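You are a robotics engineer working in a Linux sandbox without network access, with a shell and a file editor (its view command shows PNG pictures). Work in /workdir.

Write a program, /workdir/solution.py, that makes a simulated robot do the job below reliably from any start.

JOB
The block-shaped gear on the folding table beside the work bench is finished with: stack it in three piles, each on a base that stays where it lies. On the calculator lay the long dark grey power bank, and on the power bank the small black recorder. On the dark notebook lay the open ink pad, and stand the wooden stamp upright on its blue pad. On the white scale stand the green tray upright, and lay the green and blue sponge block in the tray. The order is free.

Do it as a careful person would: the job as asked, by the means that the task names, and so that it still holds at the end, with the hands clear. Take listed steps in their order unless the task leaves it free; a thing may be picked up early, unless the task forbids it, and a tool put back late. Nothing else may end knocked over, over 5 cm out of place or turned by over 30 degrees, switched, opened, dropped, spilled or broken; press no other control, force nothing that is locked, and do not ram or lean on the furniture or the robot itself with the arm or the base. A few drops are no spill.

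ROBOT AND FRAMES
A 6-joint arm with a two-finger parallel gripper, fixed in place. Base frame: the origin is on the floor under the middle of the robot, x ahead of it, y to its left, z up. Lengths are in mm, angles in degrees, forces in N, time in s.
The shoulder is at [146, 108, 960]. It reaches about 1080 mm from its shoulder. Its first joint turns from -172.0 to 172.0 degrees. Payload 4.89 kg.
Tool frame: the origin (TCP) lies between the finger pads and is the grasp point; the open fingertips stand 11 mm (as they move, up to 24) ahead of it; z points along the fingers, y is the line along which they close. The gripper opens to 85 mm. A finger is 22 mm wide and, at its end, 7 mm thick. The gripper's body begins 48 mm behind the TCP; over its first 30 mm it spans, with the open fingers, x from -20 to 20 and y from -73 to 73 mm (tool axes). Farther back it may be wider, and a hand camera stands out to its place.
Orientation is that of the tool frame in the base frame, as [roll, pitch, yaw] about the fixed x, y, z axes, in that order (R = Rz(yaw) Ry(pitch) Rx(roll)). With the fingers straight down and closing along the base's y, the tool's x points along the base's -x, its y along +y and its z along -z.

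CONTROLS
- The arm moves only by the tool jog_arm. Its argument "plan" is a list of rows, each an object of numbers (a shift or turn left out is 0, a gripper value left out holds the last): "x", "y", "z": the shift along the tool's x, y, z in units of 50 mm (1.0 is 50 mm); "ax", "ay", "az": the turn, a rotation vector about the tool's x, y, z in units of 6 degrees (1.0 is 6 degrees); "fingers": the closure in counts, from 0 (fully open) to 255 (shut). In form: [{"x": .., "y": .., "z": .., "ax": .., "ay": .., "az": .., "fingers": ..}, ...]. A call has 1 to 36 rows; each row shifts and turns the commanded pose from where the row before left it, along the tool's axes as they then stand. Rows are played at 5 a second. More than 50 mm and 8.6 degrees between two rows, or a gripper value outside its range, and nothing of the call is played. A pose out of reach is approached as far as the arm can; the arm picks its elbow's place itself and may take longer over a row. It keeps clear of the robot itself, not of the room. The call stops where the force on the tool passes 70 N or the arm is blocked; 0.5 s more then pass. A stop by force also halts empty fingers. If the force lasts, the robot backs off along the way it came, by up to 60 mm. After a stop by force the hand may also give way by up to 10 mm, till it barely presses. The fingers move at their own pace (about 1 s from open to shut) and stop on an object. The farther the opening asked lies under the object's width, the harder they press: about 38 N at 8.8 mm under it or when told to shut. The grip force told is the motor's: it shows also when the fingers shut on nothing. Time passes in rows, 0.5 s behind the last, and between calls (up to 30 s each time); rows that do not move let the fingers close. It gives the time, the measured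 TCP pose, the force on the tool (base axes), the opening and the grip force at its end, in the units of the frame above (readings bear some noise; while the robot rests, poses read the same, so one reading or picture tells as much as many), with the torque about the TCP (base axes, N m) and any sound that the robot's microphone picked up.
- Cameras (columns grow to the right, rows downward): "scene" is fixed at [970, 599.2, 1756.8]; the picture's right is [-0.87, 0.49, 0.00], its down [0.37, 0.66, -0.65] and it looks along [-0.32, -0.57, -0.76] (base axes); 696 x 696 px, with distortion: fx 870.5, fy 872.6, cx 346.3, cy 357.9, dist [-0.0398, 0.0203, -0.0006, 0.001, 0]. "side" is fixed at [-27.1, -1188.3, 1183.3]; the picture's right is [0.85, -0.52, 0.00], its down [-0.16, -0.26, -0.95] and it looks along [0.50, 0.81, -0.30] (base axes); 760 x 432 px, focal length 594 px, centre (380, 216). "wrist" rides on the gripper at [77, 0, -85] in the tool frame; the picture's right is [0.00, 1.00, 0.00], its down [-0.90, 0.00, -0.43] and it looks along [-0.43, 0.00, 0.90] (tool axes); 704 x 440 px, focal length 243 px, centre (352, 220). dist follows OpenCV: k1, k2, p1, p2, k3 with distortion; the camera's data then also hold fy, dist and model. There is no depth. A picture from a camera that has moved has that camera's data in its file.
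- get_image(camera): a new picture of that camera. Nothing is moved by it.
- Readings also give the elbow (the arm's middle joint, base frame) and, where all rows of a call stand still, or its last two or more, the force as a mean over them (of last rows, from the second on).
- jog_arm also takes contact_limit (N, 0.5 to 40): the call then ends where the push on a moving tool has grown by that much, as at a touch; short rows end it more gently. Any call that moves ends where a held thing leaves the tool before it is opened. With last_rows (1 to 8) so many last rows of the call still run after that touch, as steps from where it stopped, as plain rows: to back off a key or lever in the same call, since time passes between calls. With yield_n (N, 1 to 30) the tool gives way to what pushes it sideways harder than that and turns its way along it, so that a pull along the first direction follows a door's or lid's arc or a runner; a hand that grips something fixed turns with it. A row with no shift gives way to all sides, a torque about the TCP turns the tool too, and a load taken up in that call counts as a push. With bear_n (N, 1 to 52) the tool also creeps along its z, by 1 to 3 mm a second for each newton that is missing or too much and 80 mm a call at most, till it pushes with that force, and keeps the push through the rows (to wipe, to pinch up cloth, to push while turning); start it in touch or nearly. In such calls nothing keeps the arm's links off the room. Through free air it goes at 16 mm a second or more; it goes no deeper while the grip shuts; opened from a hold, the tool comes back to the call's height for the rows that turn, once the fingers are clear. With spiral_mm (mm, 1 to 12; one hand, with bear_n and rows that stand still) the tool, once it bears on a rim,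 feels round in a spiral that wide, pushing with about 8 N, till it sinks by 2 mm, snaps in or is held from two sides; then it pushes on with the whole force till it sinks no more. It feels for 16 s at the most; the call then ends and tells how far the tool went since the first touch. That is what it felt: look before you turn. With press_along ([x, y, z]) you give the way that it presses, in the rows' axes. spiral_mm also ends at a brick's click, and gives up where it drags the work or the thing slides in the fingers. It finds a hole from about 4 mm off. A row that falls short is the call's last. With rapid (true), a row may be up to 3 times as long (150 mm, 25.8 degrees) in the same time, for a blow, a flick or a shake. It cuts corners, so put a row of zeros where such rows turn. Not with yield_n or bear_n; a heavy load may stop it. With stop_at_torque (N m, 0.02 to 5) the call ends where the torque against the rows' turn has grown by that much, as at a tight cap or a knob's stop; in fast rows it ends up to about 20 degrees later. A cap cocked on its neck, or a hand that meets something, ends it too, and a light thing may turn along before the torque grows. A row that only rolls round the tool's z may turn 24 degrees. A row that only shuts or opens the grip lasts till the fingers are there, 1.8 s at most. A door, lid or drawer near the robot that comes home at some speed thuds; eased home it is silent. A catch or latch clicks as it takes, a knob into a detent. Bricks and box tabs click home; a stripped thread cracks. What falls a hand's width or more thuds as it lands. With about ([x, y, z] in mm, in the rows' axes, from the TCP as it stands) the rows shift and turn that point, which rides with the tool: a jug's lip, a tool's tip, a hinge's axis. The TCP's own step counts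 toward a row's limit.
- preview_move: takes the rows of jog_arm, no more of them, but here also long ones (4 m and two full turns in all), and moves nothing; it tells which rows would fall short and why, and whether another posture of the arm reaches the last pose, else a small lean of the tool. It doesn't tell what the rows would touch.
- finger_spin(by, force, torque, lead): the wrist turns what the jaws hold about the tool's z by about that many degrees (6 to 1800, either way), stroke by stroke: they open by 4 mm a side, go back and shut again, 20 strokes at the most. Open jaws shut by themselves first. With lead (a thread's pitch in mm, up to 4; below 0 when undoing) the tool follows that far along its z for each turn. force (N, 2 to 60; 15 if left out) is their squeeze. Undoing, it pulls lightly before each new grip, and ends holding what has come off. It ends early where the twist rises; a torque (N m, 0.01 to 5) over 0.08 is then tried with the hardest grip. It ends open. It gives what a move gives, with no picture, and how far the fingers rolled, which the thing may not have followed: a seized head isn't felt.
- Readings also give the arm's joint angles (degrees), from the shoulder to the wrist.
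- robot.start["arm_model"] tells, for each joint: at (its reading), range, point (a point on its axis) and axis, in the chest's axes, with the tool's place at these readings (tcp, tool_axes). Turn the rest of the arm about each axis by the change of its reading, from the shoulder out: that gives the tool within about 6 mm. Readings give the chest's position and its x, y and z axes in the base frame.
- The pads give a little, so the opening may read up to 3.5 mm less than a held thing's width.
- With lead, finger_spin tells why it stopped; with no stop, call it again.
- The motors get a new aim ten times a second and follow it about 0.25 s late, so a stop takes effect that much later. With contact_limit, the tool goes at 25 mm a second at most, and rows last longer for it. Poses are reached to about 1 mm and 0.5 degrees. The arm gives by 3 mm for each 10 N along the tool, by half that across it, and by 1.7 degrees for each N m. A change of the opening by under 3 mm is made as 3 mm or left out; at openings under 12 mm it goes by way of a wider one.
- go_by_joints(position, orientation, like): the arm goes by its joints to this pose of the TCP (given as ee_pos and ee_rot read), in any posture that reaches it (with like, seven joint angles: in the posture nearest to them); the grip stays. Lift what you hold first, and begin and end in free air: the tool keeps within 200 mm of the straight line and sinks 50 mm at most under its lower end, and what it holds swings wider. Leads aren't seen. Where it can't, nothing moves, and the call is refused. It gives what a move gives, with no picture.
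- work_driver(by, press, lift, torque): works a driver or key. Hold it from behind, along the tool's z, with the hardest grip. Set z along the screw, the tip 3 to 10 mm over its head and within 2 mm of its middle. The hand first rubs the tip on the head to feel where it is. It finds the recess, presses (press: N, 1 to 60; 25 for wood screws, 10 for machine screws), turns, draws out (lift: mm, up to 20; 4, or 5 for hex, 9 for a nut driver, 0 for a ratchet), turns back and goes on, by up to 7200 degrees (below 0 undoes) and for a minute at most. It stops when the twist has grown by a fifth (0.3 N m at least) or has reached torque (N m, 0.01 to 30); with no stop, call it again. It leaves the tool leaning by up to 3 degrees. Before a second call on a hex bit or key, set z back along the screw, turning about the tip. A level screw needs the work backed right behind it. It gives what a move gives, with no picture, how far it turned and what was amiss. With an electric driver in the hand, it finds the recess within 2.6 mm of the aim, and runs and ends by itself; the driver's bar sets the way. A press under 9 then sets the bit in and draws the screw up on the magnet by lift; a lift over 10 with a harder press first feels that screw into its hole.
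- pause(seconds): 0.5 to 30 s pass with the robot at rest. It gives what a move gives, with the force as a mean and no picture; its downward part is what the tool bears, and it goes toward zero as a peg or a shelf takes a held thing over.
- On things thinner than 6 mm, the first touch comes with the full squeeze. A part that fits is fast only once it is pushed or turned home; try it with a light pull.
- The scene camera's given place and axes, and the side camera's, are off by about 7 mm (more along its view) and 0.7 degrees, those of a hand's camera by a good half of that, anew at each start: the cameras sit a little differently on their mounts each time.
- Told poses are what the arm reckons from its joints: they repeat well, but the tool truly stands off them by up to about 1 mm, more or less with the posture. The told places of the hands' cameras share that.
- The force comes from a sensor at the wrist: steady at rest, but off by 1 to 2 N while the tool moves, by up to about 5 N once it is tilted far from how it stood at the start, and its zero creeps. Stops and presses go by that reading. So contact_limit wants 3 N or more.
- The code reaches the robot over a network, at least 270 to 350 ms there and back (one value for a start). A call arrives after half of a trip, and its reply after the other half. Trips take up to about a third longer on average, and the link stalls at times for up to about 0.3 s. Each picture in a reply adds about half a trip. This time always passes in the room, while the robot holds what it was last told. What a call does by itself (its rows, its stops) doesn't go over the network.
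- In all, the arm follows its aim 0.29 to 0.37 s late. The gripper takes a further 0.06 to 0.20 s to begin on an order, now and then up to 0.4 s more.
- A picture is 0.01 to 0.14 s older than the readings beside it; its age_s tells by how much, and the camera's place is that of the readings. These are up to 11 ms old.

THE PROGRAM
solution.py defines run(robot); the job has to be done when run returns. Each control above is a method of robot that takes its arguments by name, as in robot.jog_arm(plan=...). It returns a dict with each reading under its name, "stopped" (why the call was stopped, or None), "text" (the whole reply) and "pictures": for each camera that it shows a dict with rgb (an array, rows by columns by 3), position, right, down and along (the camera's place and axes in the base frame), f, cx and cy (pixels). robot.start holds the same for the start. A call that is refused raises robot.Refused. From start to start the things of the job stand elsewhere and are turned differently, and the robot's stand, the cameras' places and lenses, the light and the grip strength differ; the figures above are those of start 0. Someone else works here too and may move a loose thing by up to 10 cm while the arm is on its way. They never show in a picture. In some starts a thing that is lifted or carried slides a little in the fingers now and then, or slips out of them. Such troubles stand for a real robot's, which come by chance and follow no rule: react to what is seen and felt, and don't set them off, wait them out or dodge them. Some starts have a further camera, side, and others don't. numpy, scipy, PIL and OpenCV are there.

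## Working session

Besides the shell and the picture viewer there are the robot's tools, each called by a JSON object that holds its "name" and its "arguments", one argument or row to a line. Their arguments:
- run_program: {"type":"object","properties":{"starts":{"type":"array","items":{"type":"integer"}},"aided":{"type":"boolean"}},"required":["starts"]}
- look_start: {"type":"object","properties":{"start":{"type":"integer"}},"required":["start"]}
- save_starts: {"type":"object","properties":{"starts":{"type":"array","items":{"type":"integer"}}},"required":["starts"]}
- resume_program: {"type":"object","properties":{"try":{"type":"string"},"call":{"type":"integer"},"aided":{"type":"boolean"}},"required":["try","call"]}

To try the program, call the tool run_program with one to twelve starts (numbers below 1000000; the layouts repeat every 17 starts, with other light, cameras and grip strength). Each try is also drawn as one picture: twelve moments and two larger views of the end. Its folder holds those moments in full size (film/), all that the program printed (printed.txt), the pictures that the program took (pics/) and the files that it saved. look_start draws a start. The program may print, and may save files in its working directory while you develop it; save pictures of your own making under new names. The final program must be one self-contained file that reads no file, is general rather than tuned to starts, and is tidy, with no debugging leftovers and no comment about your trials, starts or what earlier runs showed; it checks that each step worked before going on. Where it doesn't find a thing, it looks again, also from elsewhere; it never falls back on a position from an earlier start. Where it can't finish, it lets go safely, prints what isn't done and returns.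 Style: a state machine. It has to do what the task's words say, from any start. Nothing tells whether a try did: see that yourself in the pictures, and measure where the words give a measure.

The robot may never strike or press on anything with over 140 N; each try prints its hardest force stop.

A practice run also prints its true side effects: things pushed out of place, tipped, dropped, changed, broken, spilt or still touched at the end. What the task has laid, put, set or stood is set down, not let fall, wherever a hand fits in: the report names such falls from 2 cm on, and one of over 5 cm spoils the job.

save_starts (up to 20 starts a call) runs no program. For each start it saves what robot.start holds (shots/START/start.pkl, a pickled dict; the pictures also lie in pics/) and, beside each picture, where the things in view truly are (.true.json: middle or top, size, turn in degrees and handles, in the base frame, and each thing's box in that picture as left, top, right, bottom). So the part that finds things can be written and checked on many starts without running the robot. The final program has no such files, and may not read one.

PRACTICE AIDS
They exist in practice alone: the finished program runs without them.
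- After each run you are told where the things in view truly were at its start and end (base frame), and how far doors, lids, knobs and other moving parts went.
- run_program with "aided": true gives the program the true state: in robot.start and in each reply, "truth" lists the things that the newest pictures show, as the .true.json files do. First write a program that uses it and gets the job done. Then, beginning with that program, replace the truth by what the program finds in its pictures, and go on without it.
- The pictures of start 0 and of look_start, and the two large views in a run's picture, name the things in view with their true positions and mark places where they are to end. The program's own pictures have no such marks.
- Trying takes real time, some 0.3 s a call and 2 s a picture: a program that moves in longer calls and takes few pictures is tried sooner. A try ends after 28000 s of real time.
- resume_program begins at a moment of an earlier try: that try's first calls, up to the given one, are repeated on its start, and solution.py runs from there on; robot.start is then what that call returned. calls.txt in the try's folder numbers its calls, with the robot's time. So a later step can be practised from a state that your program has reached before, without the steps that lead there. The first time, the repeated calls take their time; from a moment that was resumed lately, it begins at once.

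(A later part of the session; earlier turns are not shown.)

View /tmp/ends.png

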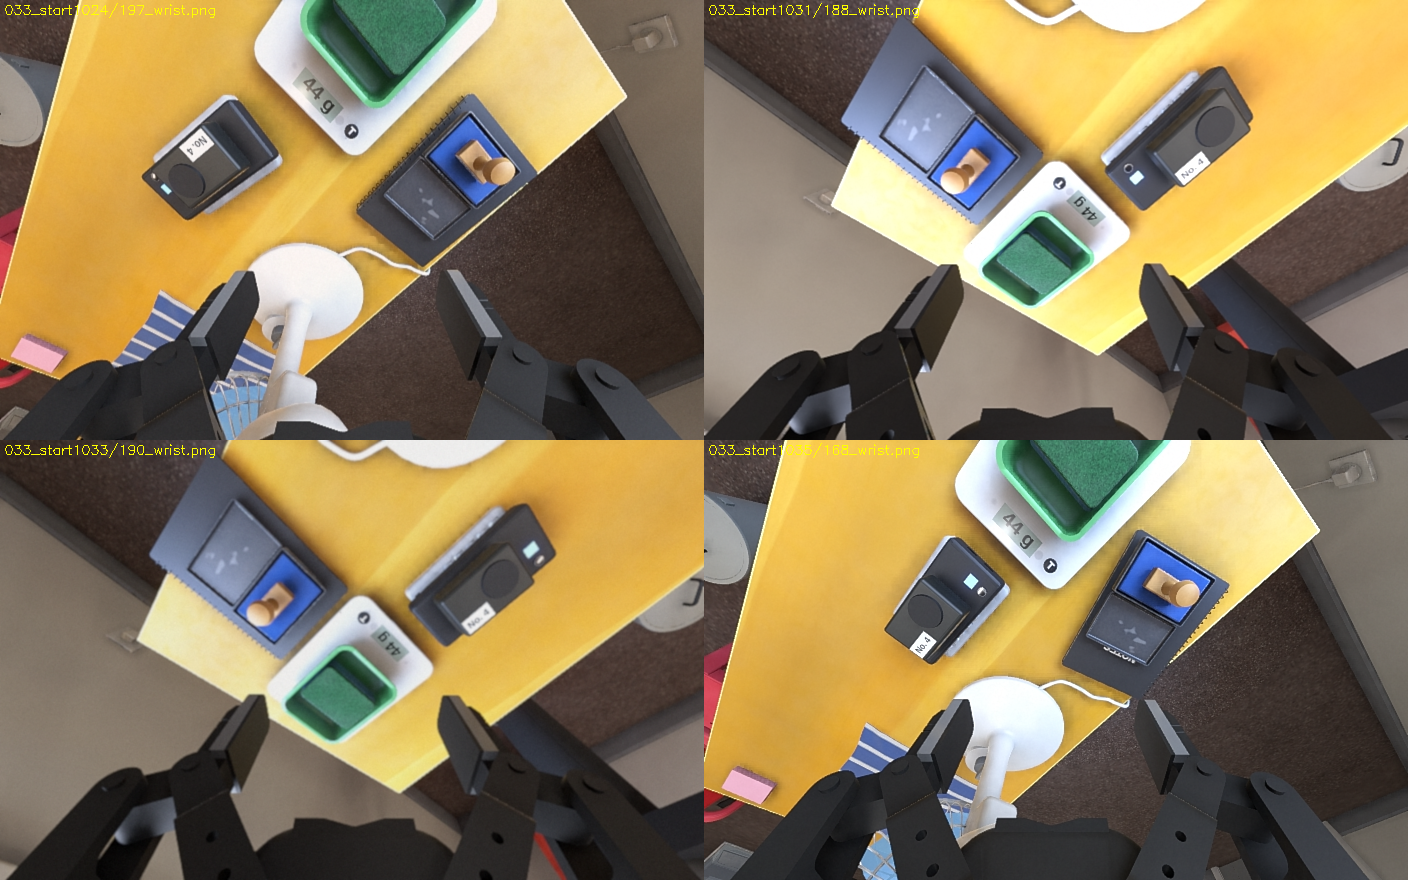

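{"name": "run_program", "arguments": {
  "starts": [1036,1037,1038,1039,1040],
  "aided": false
}}

```text
start 1036: the program ran to its end; ended at 308 s after 134 calls; force stops 0; side effects: none; picture: runs/034_start1036/film.png
truly, at the start (base frame, mm): power bank middle [566.0, -34.0, 714.0], turned -173.0 degrees; calculator middle [740.0, -100.0, 710.0], turned 0.0 degrees; small recorder middle [603.0, -194.0, 715.0], turned 24.0 degrees; ink pad middle [634.0, -533.0, 708.0], turned 63.0 degrees; notebook middle [950.0, 100.0, 706.0], turned -90.0 degrees; rubber stamp middle [587.0, 233.0, 734.0], turned 106.0 degrees; ink pad top [666.0, -550.0, 714.0], turned 63.0 degrees; green parts tray middle [750.0, -300.0, 717.0], turned -90.0 degrees; kitchen scale pan top [750.0, 138.0, 718.0], turned 0.0 degrees; sponge middle [629.0, -347.0, 716.0]; pass tray top [750.0, -300.0, 704.0], turned -90.0 degrees; kitchen scale middle [750.0, 120.0, 709.0], turned 0.0 degrees; power bank key middle [549.0, -96.0, 728.0], slid to -0.0 (shut 0.0, open 2.0)
truly, at the end (base frame, mm): power bank middle [741.0, -100.0, 730.0], turned -179.0 degrees; calculator middle [740.0, -100.0, 710.0], turned 0.0 degrees; small recorder middle [742.0, -90.0, 760.0], turned 1.0 degrees; ink pad middle [955.0, 99.0, 721.0], turned -90.0 degrees; notebook middle [950.0, 100.0, 706.0], turned -90.0 degrees; rubber stamp middle [921.0, 100.0, 761.0], turned 89.0 degrees; ink pad top [919.0, 99.0, 727.0], turned -90.0 degrees; green parts tray middle [751.0, 142.0, 735.0], turned -90.0 degrees; kitchen scale pan top [750.0, 138.0, 718.0], turned 0.0 degrees; sponge middle [751.0, 140.0, 738.0]; pass tray top [751.0, 142.0, 722.0], turned -90.0 degrees; kitchen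 scale tare button middle [805.0, 34.0, 719.0], slid to -0.0 (shut 0.0, open 2.0); desk fan vanes middle [946.0, -256.0, 965.0], turned to -0.0 degrees (shut 0.0, open 180.0); desk fan middle [939.0, -215.0, 899.0], turned 10.0 degrees; kitchen scale middle [750.0, 120.0, 709.0], turned 0.0 degrees; power bank key middle [717.0, -160.0, 741.0], slid to -0.0 (shut 0.0, open 2.0)
truly, parts that move: power bank key slides from 0 (shut) to 2 (open) mm: -0 at the start, -0 to -0 on the way, -0 at the end; desk fan vanes turns from 0 (shut) to 180 (open) degrees: -0 at the start, -0 to -0 on the way, -0 at the end; desk fan speed dial turns from 0 (shut) to 120 (open) degrees: 0 at the start, 0 to 0 on the way, 0 at the end; kitchen scale tare button slides from 0 (shut) to 2 (open) mm: -0 at the start, -0 to -0 on the way, -0 at the end
All three piles are stacked.

start 1037: the program ran to its end; ended at 334 s after 157 calls; force stops 0; side effects: none; picture: runs/034_start1037/film.png
truly, at the start (base frame, mm): power bank middle [540.0, -10.0, 714.0], turned 0.0 degrees; calculator middle [690.0, -100.0, 710.0], turned 0.0 degrees; small recorder middle [549.0, -155.0, 715.0], turned 0.0 degrees; ink pad middle [585.0, -530.0, 708.0], turned 66.0 degrees; notebook middle [900.0, 100.0, 706.0], turned -90.0 degrees; rubber stamp middle [546.0, 172.0, 734.0], turned -17.0 degrees; ink pad top [618.0, -545.0, 714.0], turned 66.0 degrees; green parts tray middle [700.0, -300.0, 717.0], turned -90.0 degrees; kitchen scale pan top [700.0, 138.0, 718.0], turned 0.0 degrees; sponge middle [570.0, -368.0, 716.0]; pass tray top [700.0, -300.0, 704.0], turned -90.0 degrees; power bank key middle [565.0, 49.0, 728.0], slid to -0.0 (shut 0.0, open 2.0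); kitchen scale middle [700.0, 120.0, 709.0], turned 0.0 degrees; kitchen scale tare button middle [755.0, 34.0, 719.0], slid to -0.0 (shut 0.0, open 2.0); desk fan vanes middle [896.0, -256.0, 965.0], turned to -0.0 degrees (shut 0.0, open 180.0)
truly, at the end (base frame, mm): power bank middle [690.0, -103.0, 730.0], turned 0.0 degrees; calculator middle [690.0, -100.0, 710.0], turned 0.0 degrees; small recorder middle [690.0, -116.0, 758.0], turned 0.0 degrees; ink pad middle [900.0, 97.0, 721.0], turned 180.0 degrees; notebook middle [900.0, 100.0, 706.0], turned -90.0 degrees; rubber stamp middle [902.0, 133.0, 761.0], turned 2.0 degrees; ink pad top [901.0, 133.0, 727.0], turned 180.0 degrees; green parts tray middle [702.0, 138.0, 735.0], turned -91.0 degrees; kitchen scale pan top [700.0, 138.0, 718.0], turned 0.0 degrees; sponge middle [702.0, 138.0, 738.0]; pass tray top [702.0, 138.0, 722.0], turned -91.0 degrees; kitchen scale tare button middle [755.0, 34.0, 719.0], slid to -0.0 (shut 0.0, open 2.0); kitchen scale middle [700.0, 120.0, 709.0], turned 0.0 degrees; power bank key middle [715.0, -44.0, 748.0], slid to -0.0 (shut 0.0, open 2.0); desk fan middle [889.0, -215.0, 899.0], turned 10.0 degrees; desk fan vanes middle [896.0, -256.0, 965.0], turned to -0.0 degrees (shut 0.0, open 180.0)
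truly, parts that move: power bank key slides from 0 (shut) to 2 (open) mm: -0 at the start, -0 to -0 on the way, -0 at the end; kitchen scale tare button slides from 0 (shut) to 2 (open) mm: -0 at the start, -0 to -0 on the way, -0 at the end; desk fan vanes turns from 0 (shut) to 180 (open) degrees: -0 at the start, -0 to -0 on the way, -0 at the end; desk fan speed dial turns from 0 (shut) to 120 (open) degrees: 0 at the start, 0 to 0 on the way, 0 at the end
The power bank slipped from the fingers.
The power bank is not yet in its place on the calculator; trying again.
All three piles are stacked.

start 1038: the program ran to its end; ended at 305 s after 138 calls; force stops 0; side effects: none; picture: runs/034_start1038/film.png
truly, at the start (base frame, mm): power bank middle [590.0, 40.0, 714.0], turned 0.0 degrees; calculator middle [740.0, -50.0, 710.0], turned 0.0 degrees; small recorder middle [624.0, -123.0, 715.0], turned 134.0 degrees; ink pad middle [658.0, -415.0, 708.0], turned 94.0 degrees; notebook middle [932.0, 122.0, 706.0], turned 180.0 degrees; rubber stamp middle [523.0, 185.0, 734.0], turned 171.0 degrees; ink pad top [694.0, -412.0, 714.0], turned 94.0 degrees; green parts tray middle [750.0, -250.0, 717.0], turned -90.0 degrees; kitchen scale pan top [750.0, 188.0, 718.0], turned 0.0 degrees; sponge middle [589.0, -241.0, 716.0]; pass tray top [750.0, -250.0, 704.0], turned -90.0 degrees; power bank key middle [615.0, 99.0, 728.0], slid to -0.0 (shut 0.0, open 2.0); kitchen scale middle [750.0, 170.0, 709.0], turned 0.0 degrees; kitchen scale tare button middle [805.0, 84.0, 719.0], slid to -0.0 (shut 0.0, open 2.0)
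truly, at the end (base frame, mm): power bank middle [741.0, -48.0, 730.0], turned 0.0 degrees; calculator middle [740.0, -50.0, 710.0], turned 0.0 degrees; small recorder middle [740.0, -61.0, 758.0], turned 0.0 degrees; ink pad middle [915.0, 135.0, 721.0], turned 180.0 degrees; notebook middle [932.0, 122.0, 706.0], turned 180.0 degrees; rubber stamp middle [915.0, 173.0, 761.0], turned -179.0 degrees; ink pad top [915.0, 171.0, 727.0], turned 180.0 degrees; green parts tray middle [750.0, 189.0, 735.0], turned -90.0 degrees; kitchen scale pan top [750.0, 188.0, 718.0], turned 0.0 degrees; sponge middle [750.0, 187.0, 738.0]; pass tray top [750.0, 189.0, 722.0], turned -90.0 degrees; power bank key middle [766.0, 10.0, 748.0], slid to -0.0 (shut 0.0, open 2.0); kitchen scale tare button middle [805.0, 84.0, 719.0], slid to -0.0 (shut 0.0, open 2.0); desk fan vanes middle [946.0, -206.0, 965.0], turned to -0.0 degrees (shut 0.0, open 180.0); desk fan middle [939.0, -165.0, 899.0], turned 10.0 degrees; kitchen scale middle [750.0, 170.0, 709.0], turned 0.0 degrees
truly, parts that move: power bank key slides from 0 (shut) to 2 (open) mm: -0 at the start, -0 to -0 on the way, -0 at the end; kitchen scale tare button slides from 0 (shut) to 2 (open) mm: -0 at the start, -0 to -0 on the way, -0 at the end; desk fan vanes turns from 0 (shut) to 180 (open) degrees: -0 at the start, -0 to -0 on the way, -0 at the end; desk fan speed dial turns from 0 (shut) to 120 (open) degrees: 0 at the start, 0 to 0 on the way, 0 at the end
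All three piles are stacked.

start 1039: the program ran to its end; ended at 302 s after 139 calls; force stops 0; side effects: none; picture: runs/034_start1039/film.png
truly, at the start (base frame, mm): power bank middle [576.0, -43.0, 714.0], turned 150.0 degrees; calculator middle [740.0, -100.0, 710.0], turned 0.0 degrees; small recorder middle [620.0, -219.0, 715.0], turned 180.0 degrees; ink pad middle [643.0, -524.0, 708.0], turned 77.0 degrees; notebook middle [950.0, 100.0, 706.0], turned -90.0 degrees; rubber stamp middle [584.0, 125.0, 734.0], turned -97.0 degrees; ink pad top [678.0, -532.0, 714.0], turned 77.0 degrees; green parts tray middle [750.0, -300.0, 717.0], turned -90.0 degrees; kitchen scale pan top [750.0, 138.0, 718.0], turned 0.0 degrees; sponge middle [628.0, -383.0, 716.0]; pass tray top [750.0, -300.0, 704.0], turned -90.0 degrees
truly, at the end (base frame, mm): power bank middle [740.0, -100.0, 730.0], turned 0.0 degrees; calculator middle [740.0, -100.0, 710.0], turned 0.0 degrees; small recorder middle [739.0, -112.0, 758.0], turned 180.0 degrees; ink pad middle [950.0, 99.0, 721.0], turned -90.0 degrees; notebook middle [950.0, 100.0, 706.0], turned -90.0 degrees; rubber stamp middle [916.0, 101.0, 761.0], turned -90.0 degrees; ink pad top [914.0, 99.0, 727.0], turned -90.0 degrees; green parts tray middle [752.0, 139.0, 735.0], turned -91.0 degrees; kitchen scale pan top [750.0, 138.0, 718.0], turned 0.0 degrees; sponge middle [752.0, 138.0, 738.0]; pass tray top [752.0, 139.0, 722.0], turned -91.0 degrees; power bank key middle [765.0, -42.0, 748.0], slid to -0.0 (shut 0.0, open 2.0); kitchen scale tare button middle [805.0, 34.0, 719.0], slid to -0.0 (shut 0.0, open 2.0); desk fan vanes middle [946.0, -256.0, 965.0], turned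 to -0.0 degrees (shut 0.0, open 180.0); desk fan middle [939.0, -215.0, 899.0], turned 10.0 degrees; kitchen scale middle [750.0, 120.0, 709.0], turned 0.0 degrees
truly, parts that move: desk fan vanes turns from 0 (shut) to 180 (open) degrees: -0 at the start, -0 to -0 on the way, -0 at the end; desk fan speed dial turns from 0 (shut) to 120 (open) degrees: 0 at the start, 0 to 0 on the way, 0 at the end; power bank key slides from 0 (shut) to 2 (open) mm: -0 at the start, -0 to -0 on the way, -0 at the end; kitchen scale tare button slides from 0 (shut) to 2 (open) mm: -0 at the start, -0 to -0 on the way, -0 at the end
All three piles are stacked.

start 1040: the program ran to its end; ended at 291 s after 140 calls; force stops 0; side effects: none; picture: runs/034_start1040/film.png
truly, at the start (base frame, mm): power bank middle [540.0, -60.0, 714.0], turned 0.0 degrees; calculator middle [690.0, -150.0, 710.0], turned 0.0 degrees; small recorder middle [549.0, -246.0, 715.0], turned -124.0 degrees; ink pad middle [568.0, -568.0, 708.0], turned 108.0 degrees; notebook middle [900.0, 50.0, 706.0], turned -90.0 degrees; rubber stamp middle [538.0, 84.0, 734.0], turned -156.0 degrees; ink pad top [602.0, -557.0, 714.0], turned 108.0 degrees; green parts tray middle [700.0, -350.0, 717.0], turned -90.0 degrees; kitchen scale pan top [700.0, 88.0, 718.0], turned 0.0 degrees; sponge middle [542.0, -415.0, 716.0]; pass tray top [700.0, -350.0, 704.0], turned -90.0 degrees; power bank key middle [565.0, -1.0, 728.0], slid to -0.0 (shut 0.0, open 2.0); kitchen scale middle [700.0, 70.0, 709.0], turned 0.0 degrees; kitchen scale tare button middle [755.0, -16.0, 719.0], slid to -0.0 (shut 0.0, open 2.0)
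truly, at the end (base frame, mm): power bank middle [692.0, -151.0, 730.0], turned 1.0 degrees; calculator middle [690.0, -150.0, 710.0], turned 0.0 degrees; small recorder middle [693.0, -164.0, 758.0], turned -179.0 degrees; ink pad middle [901.0, 46.0, 721.0], turned -180.0 degrees; notebook middle [900.0, 50.0, 706.0], turned -90.0 degrees; rubber stamp middle [902.0, 83.0, 761.0], turned 180.0 degrees; ink pad top [900.0, 82.0, 727.0], turned -180.0 degrees; green parts tray middle [702.0, 88.0, 735.0], turned -90.0 degrees; kitchen scale pan top [700.0, 88.0, 718.0], turned 0.0 degrees; sponge middle [702.0, 87.0, 738.0]; pass tray top [702.0, 88.0, 722.0], turned -90.0 degrees; power bank key middle [716.0, -92.0, 748.0], slid to -0.0 (shut 0.0, open 2.0); kitchen scale tare button middle [755.0, -16.0, 719.0], slid to -0.0 (shut 0.0, open 2.0); desk fan vanes middle [896.0, -306.0, 965.0], turned to -0.0 degrees (shut 0.0, open 180.0); desk fan middle [889.0, -265.0, 899.0], turned 10.0 degrees; kitchen scale middle [700.0, 70.0, 709.0], turned 0.0 degrees
truly, parts that move: power bank key slides from 0 (shut) to 2 (open) mm: -0 at the start, -0 to -0 on the way, -0 at the end; kitchen scale tare button slides from 0 (shut) to 2 (open) mm: -0 at the start, -0 to -0 on the way, -0 at the end; desk fan vanes turns from 0 (shut) to 180 (open) degrees: -0 at the start, -0 to -0 on the way, -0 at the end; desk fan speed dial turns from 0 (shut) to 120 (open) degrees: 0 at the start, 0 to 0 on the way, 0 at the end
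All three piles are stacked.
```

```bash
cd /workdir; cmp solution.py dev/final_033.py && cmp solution.py runs/034_start1040/solution.py && echo "final file in place"
```

```text
final file in place
```

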